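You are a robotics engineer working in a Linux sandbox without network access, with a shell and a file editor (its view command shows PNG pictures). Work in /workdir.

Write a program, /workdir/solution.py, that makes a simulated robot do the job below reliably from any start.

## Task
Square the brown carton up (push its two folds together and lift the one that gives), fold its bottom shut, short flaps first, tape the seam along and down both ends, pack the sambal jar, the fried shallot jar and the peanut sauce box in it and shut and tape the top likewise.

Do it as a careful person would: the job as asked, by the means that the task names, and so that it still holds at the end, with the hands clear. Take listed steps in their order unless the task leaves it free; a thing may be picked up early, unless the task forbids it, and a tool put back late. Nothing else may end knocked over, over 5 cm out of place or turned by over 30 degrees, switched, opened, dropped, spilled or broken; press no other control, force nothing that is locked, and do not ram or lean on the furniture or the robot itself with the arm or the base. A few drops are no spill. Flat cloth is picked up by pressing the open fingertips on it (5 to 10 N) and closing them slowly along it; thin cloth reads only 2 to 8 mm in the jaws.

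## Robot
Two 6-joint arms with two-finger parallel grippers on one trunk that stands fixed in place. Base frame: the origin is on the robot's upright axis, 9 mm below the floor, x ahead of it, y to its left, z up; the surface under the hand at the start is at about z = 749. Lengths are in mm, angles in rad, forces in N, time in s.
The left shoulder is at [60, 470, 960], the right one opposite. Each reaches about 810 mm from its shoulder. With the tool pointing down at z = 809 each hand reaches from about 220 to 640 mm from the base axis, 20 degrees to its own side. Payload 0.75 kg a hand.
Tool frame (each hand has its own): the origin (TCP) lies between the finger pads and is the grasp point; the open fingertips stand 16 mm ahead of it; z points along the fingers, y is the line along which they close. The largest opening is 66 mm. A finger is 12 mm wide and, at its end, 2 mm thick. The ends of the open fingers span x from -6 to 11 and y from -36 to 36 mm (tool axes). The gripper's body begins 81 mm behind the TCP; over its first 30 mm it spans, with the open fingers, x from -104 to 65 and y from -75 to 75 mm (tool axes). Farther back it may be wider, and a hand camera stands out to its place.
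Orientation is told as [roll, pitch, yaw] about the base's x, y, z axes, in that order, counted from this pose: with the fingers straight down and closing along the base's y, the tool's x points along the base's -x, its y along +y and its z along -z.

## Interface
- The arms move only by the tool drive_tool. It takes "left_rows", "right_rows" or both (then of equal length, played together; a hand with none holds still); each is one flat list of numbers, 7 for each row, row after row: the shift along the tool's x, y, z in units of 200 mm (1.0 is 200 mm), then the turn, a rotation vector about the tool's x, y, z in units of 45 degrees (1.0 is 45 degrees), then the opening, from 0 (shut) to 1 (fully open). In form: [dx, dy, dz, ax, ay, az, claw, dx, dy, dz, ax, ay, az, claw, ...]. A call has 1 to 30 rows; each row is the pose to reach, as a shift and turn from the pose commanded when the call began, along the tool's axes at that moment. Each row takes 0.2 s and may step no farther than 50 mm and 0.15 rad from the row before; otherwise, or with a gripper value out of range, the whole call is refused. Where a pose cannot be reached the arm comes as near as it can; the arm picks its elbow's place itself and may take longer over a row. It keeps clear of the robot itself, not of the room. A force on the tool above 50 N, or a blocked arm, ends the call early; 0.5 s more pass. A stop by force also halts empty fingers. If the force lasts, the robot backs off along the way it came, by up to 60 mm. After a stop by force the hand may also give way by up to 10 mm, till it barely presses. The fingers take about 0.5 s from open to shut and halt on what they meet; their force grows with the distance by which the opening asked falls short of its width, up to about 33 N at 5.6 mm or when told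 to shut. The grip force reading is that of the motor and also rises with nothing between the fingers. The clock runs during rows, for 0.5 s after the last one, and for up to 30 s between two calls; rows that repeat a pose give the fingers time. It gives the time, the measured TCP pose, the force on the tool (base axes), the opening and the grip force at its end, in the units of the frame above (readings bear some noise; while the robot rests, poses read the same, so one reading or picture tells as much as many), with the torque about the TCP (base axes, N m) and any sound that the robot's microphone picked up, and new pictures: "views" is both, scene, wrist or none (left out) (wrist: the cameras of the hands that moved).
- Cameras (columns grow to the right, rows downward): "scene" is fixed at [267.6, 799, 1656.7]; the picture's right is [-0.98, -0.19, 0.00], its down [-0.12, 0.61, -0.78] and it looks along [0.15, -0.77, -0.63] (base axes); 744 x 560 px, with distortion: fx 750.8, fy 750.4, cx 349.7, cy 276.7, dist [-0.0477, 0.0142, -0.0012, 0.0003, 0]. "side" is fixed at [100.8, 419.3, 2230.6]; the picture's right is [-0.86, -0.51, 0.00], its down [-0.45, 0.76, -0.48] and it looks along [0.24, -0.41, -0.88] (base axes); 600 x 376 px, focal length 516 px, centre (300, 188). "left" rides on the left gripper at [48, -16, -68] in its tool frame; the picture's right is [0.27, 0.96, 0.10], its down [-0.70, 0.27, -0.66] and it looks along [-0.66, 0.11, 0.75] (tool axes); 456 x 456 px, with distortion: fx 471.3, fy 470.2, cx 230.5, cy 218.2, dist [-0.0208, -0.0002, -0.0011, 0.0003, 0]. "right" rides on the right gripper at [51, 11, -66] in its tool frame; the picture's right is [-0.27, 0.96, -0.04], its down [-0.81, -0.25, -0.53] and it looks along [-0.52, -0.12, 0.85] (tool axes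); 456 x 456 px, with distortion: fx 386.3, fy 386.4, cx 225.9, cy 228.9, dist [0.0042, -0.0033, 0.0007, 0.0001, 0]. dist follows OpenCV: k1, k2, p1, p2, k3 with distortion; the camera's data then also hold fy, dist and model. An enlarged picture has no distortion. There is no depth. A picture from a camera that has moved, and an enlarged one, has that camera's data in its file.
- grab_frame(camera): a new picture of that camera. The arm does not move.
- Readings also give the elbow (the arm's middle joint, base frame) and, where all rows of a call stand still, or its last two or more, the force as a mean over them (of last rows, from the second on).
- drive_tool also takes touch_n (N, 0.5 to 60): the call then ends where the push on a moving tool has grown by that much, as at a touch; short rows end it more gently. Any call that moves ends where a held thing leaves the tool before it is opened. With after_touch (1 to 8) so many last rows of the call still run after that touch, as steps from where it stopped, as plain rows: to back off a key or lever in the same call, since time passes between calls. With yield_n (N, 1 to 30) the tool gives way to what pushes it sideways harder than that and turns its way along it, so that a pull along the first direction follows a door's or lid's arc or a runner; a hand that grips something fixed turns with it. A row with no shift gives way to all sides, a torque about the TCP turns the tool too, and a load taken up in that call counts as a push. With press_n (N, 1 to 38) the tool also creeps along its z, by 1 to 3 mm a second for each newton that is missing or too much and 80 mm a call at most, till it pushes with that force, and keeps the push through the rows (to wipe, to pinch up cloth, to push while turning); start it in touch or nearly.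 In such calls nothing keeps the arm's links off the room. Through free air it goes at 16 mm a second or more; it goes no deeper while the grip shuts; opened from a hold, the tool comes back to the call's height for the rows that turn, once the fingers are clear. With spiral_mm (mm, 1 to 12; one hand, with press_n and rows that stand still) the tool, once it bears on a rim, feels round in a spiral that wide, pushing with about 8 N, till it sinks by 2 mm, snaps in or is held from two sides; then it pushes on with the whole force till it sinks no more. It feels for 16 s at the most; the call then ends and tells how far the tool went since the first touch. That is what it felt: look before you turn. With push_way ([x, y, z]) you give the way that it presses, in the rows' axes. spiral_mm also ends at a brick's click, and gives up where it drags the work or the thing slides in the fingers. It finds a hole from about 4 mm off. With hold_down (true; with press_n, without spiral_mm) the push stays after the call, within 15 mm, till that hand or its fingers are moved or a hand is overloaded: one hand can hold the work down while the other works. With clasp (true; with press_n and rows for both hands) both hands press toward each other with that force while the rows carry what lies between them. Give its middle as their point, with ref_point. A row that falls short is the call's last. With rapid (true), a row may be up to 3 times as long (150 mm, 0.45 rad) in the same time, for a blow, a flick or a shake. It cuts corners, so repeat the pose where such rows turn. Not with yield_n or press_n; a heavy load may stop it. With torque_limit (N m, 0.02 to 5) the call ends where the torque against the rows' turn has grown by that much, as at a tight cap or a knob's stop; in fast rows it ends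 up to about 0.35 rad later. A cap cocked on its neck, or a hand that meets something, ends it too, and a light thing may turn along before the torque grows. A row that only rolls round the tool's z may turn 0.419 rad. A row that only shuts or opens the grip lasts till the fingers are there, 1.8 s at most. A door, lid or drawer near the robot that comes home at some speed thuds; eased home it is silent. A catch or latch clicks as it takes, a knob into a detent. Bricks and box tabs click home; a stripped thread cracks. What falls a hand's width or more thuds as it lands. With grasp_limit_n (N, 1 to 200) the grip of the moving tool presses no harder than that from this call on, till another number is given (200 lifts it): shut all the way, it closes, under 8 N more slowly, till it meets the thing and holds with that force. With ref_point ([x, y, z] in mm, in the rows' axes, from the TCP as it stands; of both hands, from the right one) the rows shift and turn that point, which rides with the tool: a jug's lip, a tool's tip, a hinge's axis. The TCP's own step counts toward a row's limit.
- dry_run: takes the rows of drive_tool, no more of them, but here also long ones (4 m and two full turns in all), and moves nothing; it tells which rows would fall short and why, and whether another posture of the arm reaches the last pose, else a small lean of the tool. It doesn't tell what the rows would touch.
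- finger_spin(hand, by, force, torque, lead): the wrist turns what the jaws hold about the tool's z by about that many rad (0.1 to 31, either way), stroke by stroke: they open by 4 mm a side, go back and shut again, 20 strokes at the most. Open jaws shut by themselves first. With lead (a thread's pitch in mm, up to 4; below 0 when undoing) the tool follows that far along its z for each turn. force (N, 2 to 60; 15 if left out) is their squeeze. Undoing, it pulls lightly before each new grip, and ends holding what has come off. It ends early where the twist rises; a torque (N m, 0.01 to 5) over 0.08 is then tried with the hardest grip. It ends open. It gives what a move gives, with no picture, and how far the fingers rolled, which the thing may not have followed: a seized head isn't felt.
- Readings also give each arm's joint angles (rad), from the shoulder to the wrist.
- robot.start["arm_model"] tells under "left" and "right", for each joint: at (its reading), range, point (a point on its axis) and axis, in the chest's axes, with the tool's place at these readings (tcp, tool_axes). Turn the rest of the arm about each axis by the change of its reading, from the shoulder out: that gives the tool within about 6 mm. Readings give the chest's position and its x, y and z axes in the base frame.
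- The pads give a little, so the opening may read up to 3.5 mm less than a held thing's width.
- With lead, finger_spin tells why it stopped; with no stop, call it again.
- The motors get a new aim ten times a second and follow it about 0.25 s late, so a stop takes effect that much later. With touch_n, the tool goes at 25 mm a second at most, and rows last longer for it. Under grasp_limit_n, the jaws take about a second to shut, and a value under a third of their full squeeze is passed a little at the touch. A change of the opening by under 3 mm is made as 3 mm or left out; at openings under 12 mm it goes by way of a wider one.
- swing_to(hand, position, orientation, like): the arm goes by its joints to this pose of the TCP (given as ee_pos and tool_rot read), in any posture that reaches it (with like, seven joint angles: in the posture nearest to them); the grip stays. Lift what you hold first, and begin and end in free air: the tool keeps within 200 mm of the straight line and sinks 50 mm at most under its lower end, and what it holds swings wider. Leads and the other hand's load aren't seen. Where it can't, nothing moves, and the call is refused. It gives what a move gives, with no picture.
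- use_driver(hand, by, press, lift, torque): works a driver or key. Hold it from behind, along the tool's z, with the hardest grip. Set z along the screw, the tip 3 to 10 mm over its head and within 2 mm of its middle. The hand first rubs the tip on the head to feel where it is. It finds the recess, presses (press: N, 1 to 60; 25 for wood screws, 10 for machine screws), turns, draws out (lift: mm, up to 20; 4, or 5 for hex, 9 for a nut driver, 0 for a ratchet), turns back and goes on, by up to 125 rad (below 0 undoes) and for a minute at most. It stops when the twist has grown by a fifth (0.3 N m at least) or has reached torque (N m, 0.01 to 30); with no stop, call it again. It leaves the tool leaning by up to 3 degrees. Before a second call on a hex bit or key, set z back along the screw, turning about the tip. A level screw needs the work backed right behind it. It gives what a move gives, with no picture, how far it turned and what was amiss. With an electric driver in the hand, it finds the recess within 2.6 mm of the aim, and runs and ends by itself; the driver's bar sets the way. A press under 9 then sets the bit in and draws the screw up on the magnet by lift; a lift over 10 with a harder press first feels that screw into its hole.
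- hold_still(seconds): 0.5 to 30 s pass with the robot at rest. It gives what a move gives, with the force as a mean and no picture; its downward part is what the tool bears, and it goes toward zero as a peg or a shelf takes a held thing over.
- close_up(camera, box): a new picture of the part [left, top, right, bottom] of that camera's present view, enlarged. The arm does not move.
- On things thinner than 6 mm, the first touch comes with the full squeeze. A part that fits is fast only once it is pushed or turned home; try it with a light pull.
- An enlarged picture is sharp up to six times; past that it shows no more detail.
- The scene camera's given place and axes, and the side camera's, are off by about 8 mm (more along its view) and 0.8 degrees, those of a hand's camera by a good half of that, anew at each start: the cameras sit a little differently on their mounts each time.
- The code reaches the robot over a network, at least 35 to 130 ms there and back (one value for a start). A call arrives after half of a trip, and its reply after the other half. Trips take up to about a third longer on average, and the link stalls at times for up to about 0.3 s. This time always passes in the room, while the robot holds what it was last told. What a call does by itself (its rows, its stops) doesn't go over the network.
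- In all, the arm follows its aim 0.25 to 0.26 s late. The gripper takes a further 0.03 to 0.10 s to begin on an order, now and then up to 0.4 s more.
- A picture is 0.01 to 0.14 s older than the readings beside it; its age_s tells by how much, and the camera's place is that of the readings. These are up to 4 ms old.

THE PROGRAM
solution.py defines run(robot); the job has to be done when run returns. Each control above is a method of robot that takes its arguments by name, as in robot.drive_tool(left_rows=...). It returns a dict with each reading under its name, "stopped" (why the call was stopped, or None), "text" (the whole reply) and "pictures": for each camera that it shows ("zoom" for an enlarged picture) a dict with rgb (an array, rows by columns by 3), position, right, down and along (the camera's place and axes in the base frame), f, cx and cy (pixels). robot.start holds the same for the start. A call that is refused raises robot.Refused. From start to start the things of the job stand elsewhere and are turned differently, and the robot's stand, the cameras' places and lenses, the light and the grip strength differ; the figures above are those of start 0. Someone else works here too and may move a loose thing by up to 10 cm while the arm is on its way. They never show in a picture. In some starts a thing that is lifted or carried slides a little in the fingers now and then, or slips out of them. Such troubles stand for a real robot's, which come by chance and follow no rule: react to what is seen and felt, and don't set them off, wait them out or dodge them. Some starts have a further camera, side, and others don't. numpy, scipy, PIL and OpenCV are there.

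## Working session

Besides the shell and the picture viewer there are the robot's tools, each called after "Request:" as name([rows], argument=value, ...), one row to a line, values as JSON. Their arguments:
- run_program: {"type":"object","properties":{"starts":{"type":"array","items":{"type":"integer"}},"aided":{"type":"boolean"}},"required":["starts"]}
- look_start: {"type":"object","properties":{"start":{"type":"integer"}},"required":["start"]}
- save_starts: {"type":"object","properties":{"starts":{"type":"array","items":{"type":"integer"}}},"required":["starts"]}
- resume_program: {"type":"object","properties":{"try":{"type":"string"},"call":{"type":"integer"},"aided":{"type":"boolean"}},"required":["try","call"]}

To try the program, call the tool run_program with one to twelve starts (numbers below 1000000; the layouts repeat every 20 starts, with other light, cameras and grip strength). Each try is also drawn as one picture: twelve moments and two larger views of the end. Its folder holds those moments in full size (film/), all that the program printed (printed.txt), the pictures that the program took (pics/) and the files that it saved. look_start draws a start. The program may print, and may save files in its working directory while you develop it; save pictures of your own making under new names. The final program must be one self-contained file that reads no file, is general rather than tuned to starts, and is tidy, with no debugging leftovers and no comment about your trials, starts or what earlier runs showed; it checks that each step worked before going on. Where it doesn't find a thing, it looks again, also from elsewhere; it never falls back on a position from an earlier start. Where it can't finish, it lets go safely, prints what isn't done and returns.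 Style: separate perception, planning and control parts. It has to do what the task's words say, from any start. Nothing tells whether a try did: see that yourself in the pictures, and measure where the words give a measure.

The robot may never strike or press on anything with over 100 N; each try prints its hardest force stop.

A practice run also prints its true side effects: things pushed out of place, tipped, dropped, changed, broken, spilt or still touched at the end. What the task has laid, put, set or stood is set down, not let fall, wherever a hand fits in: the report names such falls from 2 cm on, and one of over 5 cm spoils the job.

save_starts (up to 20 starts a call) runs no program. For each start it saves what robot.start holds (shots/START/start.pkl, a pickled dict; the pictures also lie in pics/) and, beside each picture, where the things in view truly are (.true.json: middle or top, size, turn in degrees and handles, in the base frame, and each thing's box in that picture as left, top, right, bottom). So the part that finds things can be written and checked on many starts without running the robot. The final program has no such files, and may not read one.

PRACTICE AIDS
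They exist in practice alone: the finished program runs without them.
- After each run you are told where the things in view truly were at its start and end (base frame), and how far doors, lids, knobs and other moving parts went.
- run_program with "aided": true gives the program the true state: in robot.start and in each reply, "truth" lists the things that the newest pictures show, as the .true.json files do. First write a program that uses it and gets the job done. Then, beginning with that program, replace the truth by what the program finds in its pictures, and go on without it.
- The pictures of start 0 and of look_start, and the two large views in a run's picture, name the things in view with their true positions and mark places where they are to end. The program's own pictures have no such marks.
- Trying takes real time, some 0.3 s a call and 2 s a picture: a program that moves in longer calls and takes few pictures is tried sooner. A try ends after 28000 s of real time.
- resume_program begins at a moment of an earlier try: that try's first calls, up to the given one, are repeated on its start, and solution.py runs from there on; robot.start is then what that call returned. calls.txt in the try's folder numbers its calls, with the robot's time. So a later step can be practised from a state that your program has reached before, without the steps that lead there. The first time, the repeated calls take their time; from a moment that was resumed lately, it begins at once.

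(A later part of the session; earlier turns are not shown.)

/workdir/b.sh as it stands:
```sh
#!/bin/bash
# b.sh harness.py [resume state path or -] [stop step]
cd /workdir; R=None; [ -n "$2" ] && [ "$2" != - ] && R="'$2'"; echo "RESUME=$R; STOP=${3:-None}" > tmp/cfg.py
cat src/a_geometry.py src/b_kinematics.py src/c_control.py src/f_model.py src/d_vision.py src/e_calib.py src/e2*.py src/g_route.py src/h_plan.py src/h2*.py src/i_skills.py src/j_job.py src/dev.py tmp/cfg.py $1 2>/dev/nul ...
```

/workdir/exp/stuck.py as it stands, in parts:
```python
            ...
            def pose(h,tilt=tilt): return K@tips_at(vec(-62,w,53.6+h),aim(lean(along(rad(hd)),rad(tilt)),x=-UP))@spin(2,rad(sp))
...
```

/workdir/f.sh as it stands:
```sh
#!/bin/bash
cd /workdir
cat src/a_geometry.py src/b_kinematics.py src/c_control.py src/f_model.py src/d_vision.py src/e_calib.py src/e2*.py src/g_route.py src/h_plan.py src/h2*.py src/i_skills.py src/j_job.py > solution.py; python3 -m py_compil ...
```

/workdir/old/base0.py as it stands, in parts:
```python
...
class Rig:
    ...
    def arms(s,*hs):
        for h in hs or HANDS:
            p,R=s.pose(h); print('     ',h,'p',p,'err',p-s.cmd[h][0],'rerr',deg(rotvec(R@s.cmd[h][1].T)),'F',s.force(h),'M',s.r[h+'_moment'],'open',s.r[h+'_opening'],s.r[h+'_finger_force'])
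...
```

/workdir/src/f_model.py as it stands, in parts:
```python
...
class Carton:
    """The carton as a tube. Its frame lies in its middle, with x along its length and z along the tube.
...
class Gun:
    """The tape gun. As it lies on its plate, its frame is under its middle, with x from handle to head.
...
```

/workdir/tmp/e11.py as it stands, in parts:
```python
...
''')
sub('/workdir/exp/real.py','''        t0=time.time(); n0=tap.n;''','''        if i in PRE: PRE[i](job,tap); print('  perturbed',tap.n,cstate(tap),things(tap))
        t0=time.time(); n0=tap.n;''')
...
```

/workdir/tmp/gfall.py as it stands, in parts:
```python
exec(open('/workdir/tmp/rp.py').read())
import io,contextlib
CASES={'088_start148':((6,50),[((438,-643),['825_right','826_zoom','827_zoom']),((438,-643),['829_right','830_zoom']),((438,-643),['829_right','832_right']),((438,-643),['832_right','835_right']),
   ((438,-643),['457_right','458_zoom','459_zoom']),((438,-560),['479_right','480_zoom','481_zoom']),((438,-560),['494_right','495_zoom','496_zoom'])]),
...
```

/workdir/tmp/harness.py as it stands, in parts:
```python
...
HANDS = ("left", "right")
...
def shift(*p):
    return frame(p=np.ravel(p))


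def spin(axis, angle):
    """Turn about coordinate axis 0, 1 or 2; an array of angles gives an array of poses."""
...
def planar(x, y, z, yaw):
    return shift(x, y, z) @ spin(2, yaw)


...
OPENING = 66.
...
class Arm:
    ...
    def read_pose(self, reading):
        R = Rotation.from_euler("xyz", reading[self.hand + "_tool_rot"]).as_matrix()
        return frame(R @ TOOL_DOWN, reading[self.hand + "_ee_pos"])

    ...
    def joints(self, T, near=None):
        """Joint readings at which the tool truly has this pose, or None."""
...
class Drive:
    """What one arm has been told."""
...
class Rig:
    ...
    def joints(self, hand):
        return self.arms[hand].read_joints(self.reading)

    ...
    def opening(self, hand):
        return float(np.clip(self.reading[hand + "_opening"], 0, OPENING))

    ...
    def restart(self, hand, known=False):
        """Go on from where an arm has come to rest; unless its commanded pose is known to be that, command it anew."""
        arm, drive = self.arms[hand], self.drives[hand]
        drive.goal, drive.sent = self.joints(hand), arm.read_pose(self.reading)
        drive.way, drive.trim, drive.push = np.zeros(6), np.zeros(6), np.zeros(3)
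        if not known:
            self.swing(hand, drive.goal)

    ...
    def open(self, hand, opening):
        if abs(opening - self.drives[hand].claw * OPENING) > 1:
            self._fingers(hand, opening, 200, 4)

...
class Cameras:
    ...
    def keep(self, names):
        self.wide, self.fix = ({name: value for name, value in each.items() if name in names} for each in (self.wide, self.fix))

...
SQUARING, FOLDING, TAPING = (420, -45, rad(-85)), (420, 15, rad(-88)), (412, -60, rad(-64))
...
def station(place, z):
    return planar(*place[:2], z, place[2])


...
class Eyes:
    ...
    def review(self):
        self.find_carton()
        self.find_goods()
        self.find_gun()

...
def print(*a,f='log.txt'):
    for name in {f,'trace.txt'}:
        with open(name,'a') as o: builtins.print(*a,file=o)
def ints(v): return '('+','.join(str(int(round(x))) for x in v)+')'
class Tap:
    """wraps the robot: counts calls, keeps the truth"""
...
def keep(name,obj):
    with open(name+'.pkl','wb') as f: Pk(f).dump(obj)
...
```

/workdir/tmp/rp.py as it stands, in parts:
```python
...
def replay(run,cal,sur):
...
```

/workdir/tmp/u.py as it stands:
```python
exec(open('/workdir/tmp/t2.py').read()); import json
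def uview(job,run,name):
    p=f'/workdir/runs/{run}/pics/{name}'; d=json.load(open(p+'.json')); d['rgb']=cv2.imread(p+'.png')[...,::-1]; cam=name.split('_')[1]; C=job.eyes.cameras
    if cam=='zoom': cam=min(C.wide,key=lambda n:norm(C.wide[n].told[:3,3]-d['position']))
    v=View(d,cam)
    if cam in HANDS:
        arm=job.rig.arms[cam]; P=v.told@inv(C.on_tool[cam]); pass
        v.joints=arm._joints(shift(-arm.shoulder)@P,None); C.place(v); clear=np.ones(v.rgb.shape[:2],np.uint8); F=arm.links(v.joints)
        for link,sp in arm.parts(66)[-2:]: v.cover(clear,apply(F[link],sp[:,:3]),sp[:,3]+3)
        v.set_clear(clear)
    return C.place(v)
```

```bash
cd /workdir && sed -n '60,200p' src/dev.py | cut -c1-240; cat tmp/off.py | head -20 | cut -c1-240; sed -n 628,660p solution.py
```

```text
    if not g or g['n']!=tap.n: return None
    G=tap.rig.tool('right')@inv(Gun.GRASP); c=apply(inv(G),g['centre']); d=c-apply(inv(G),g['handles'][0])
    a=heading(d)-heading((93,18.5)); b=-np.arctan2(d[2],93)
    return shift(c)@spin(2,a)@spin(1,b)@shift(0,0,-29),deg([a,b])
def gstate(tap):
    K=tap.K; D=true_gun_in_hand(tap); G=tap.rig.tool('right')@inv(Gun.GRASP); V=inv(K.pose) if K else np.eye(4)
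    return f' rigid{ints(apply(V@G,Gun.ROLLER))}'+(f' true{ints(apply(V@G@D[0],Gun.ROLLER))} tw{ints(D[1])}' if D else '')
def save_view(v,name,points=(),scale=1):
    im=v.rgb[...,::-1].copy()
    if len(points): im[v.room==0]=im[v.room==0]*.7+np.array([60,0,0])
    if scale!=1: im=cv2.resize(im,None,fx=scale,fy=scale,interpolation=cv2.INTER_CUBIC)
    for P,col in zip(points,((255,0,0),(0,255,0),(0,0,255))):
        for a in (v.project(P)+.5)*scale-.5:
            if np.abs(a).max()<5000: cv2.circle(im,tuple(np.round(a).astype(int)),1,col,-1)
    cv2.imwrite(name+'.png',im)
class Pk(pickle.Pickler):
    def persistent_id(s,o):
        if isinstance(o,type) and globals().get(o.__name__) is o and o.__module__==Rig.__module__: return o.__name__
        if isinstance(o,Tap): return '*robot'
class Un(pickle.Unpickler):
    def persistent_load(s,p): return s.robot if p=='*robot' else globals()[p]
def keep(name,obj):
    with open(name+'.pkl','wb') as f: Pk(f).dump(obj)
def fetch(path,robot=None):
    u=Un(open(path,'rb')); u.robot=robot; return u.load()
GOODS=('fried shallot jar','sambal jar','peanut sauce box')
def things(tap):
    return ' '.join(f"{n.split()[-2][:4]}{ints(t['centre'])}t{t['tilt']}" for n,t in tap.truth.items() if n in GOODS+('red tape gun',))
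def _vget(s): return {k:v for k,v in vars(s).items() if k not in('colour','room','cache')}|{'clear':np.packbits(s.room>0,1)}
def _vset(s,d):
    clear=np.unpackbits(d.pop('clear'),1)[:,:d['rgb'].shape[1]]; T=d['told']
    View.__init__(s,dict(rgb=d['rgb'],f=1,cx=1,cy=1,right=T[:3,0],down=T[:3,1],along=T[:3,2],position=T[:3,3]),d['camera']); vars(s).update(d); s.set_clear(clear)
View.__getstate__=_vget; View.__setstate__=_vset
import pickle,os,numpy as np
os.makedirs('/tmp/mock',exist_ok=True); _p=print
exec(compile(open('/workdir/tmp/harness.py').read(),'/workdir/tmp/harness.py','exec')); print=lambda *a,f=0,**k:_p(*a,**k)
def load(path): return fetch('/workdir/runs/'+path)[0]
class Carton:
    """The carton as a tube. Its frame lies in its middle, with x along its length and z along the tube.

    flaps holds how far each flap is folded in, at the +z end and at the -z end; skew is how
    far the short walls lean toward +x from the wall at -y.
    """
    pose: np.ndarray
    flaps: np.ndarray = field(default_factory=lambda: np.zeros((2, 4)))
    skew: float = 0.

    BOARD, FLAP = 3.6, 71.2
    HALF = vec(101.8, 71.8, 0)               # to the middle of the board
    HINGE = (44.2, 48.)                      # along z, for short and long flaps
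    SPAN = (67.2, 97.3)                      # half of their widths
    OUTER = vec(103.6, 73.6, 50.)            # half of its size when shut
    RIM = HINGE[1] + FLAP

    @classmethod
    def lying(cls, base, skew):
        """The tube on a long wall, given a level frame on the table under that wall's middle."""
        return cls(base @ shift(cls.OUTER[1] * UP) @ spin(0, np.pi / 2), skew=skew)

    def base(self, table):
        return planar(*self.pose[:2, 3], table, heading(self.pose[:, 0]))

    def standing(self):
        return self.pose[2, 2] > .7

    def folded(self):
        """Whether the upper short flaps lie under the long ones, which spring half open till they are taped."""
        return (self.flaps[UPPER] > rad([65, 30, 65, 30])).all()

    def jammed(self):
```

```bash
cd /workdir && cat > tmp/mk148.py <<'E'
exec(open('/workdir/tmp/rp.py').read())
run='088_start148'
job=replay(run,(6,50),(51,73)); sc=job.scene
sc.gun_home=sc.gun.pose; print('home',ints(sc.gun_home[:3,3]),'corner',ints(sc.corner[:3,3]))
sc.carton=Carton(station(TAPING,sc.table+50),np.full((2,4),np.pi/2)); job.eyes.last_carton=copy.deepcopy(sc.carton)
for (n,g),x in zip(sc.goods.items(),(0,-68,68)): sc.goods[n]=replace(g,pose=sc.carton.pose@shift(x,0,-42)@spin(2,np.pi/2))
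sc.packed+=list(sc.goods); job.seams=1
sc.gun=Gun(planar(400,-520,sc.table,0))
tap=Tap.__new__(Tap); tap.__dict__['_r']=None; r0=job.rig.robot
for o in (job.rig,job.eyes,job.eyes.cameras,job.skills):
    for k,v in list(vars(o).items()):
        if v is r0: setattr(o,k,tap)
keep('/workdir/tmp/state758',(job,10,758,{}))
E
python3 tmp/mk148.py && python3 - <<'E'
s=open('/workdir/exp/real.py').read()
s=s.replace("PRE={}","""def again(job,tap):
    rig=job.rig; rig.drives={h:Drive(rig.joints(h),rig.arms[h].read_pose(rig.reading),rig.opening(h)/OPENING) for h in HANDS}
    for h in HANDS: rig.restart(h)
    job.eyes.review()
PRE={10:again}""")
open('/workdir/exp/real148.py','w').write(s)
E
./b.sh exp/real148.py ../tmp/state758.pkl
```

```text
home (440,-646,747) corner (376,335,747)
```

Request:
resume_program(try="088_start148", call=758, aided=true)

```text
start 148: the program ran to its end; ended at 1799 s after 101 calls; force stops 1, the hardest at 50 N; side effects: none; picture: runs/091_start148/film.png
truly, at the start (base frame, mm): sambal jar middle [392.0, -70.0, 784.0], turned -83.0 degrees; brown carton inside top [351.0, -312.0, 821.0], turned -87.0 degrees; fried shallot jar middle [473.0, 34.0, 784.0], turned -104.0 degrees; peanut sauce box middle [548.0, -51.0, 768.0], turned -120.0 degrees; brown carton back bottom flap middle [316.0, -454.0, 759.0], turned to 0.0 degrees (shut 90.0, open 0.0); brown carton back wall middle [400.0, -450.0, 759.0], turned to 178.0 degrees (shut 90.0, open 0.0); brown carton front bottom flap middle [309.0, -314.0, 750.0], turned to 0.0 degrees (shut 90.0, open 0.0); brown carton left bottom flap middle [312.0, -284.0, 756.0], turned to 0.0 degrees (shut 90.0, open 0.0); brown carton left wall middle [391.0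, -280.0, 756.0], turned to 2.0 degrees (shut 90.0, open 0.0); brown carton back top flap middle [483.0, -446.0, 759.0], turned to 0.0 degrees (shut 90.0, open 0.0); brown carton front top flap middle [477.0, -306.0, 750.0], turned to 0.0 degrees (shut 90.0, open 0.0); brown carton left top flap middle [471.0, -276.0, 756.0], turned to 0.0 degrees (shut 90.0, open 0.0); red tape gun middle [438.0, -643.0, 777.0], turned 12.0 degrees
truly, at the end (base frame, mm): brown carton middle [486.0, 20.0, 798.0], turned -88.0 degrees; sambal jar middle [400.0, -54.0, 792.0], turned -113.0 degrees; fried shallot jar middle [395.0, 84.0, 792.0], turned 32.0 degrees; peanut sauce box middle [402.0, 17.0, 771.0], turned 2.0 degrees; red tape gun middle [435.0, -644.0, 777.0], turned 12.0 degrees
truly, parts that move: brown carton back bottom flap turns from 90 (shut) to 0 (open) degrees: 0 at the start, 0 to 90.3 on the way, 90 at the end; brown carton back wall turns from 90 (shut) to 0 (open) degrees: 178 at the start, 45 to 178 on the way, 90.2 at the end; brown carton front bottom flap turns from 90 (shut) to 0 (open) degrees: 0 at the start, 0 to 90.4 on the way, 90 at the end; brown carton left bottom flap turns from 90 (shut) to 0 (open) degrees: 0 at the start, 0 to 99 on the way, 89.7 at the end; brown carton left wall turns from 90 (shut) to 0 (open) degrees: 2 at the start, 2 to 135 on the way, 89.8 at the end; brown carton back top flap turns from 90 (shut) to 0 (open) degrees: 0 at the start, -105.6 to 90.4 on the way, 90.2 at the end; brown carton front top flap turns from 90 (shut) to 0 (open) degrees: 0 at the start, -2.6 to 90.3 on the way, 90.2 at the end; brown carton left top flap turns from 90 (shut) to 0 (open) degrees: 0 at the start, -0.3 to 98.9 on the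 way, 89.9 at the end
```

```bash
cd /workdir && cut -c1-200 runs/091_start148/log.txt; ./f.sh && cp solution.py old/final_092.py && diff old/final_087.py solution.py; grep -c "truth\|pickle" solution.py
```

```text
  perturbed 772 C(408,-55,798) y-64 t0 s0 f(90,90,90,90) samb(423,-126,792)t0 shal(363,-2,792)t0 sauc(396,-61,771)t0 tape(331,-489,775)t175
772-778 tape 35s C(408,-55,798) y-64 t0 s0 f(90,90,90,90)  rips 0 snaps 0
778-857 put_gun_back 425s   
857-859 stand_clear 6s   
742a743
>     PLATE = np.array([(-41, -33, 0), (91, -47, 0), (140, -59, 0), (147, -45, 0), (64, 24, 0), (-41, 21, 0)])
746,747c747,750
<         """The gun in each way it can rest on a level frame: on either side, on its roller, or at any pitch on its roll's rim."""
<         ways = [(0, np.eye(4)), (2, shift(58 * UP)), (3, shift(45 * UP) @ spin(1, rad(-6.4)))]
---
>         """The gun in each way it can rest on a level frame: on its plate, hub or roller, or at any pitch on its roll's rim."""
>         ways = [(0, np.eye(4)),
>                 (2, shift(54.5 * UP) @ spin(1, rad(-3.8)) @ spin(0, rad(-2.5))),
>                 (3, shift(45 * UP) @ spin(1, rad(-6.4)))]
1202a1206,1211
> def sole_edges(pose, corners):
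>     """The outline of a face that looks down."""
>     points, tangents = segments(np.stack([corners, np.roll(corners, 1, 0)], 1), 9)
>     return placed(pose, np.stack([points, tangents, 0 * points - UP, 0 * points - UP], 1))
> 
> 
1230c1239,1240
<                      placed(pose, box_edges(Gun.HANDLE, (14, 2, 2)))]
---
>                      placed(pose, box_edges(Gun.HANDLE, (14, 2, 2))),
>                      sole_edges(pose, Gun.PLATE)]
0
```

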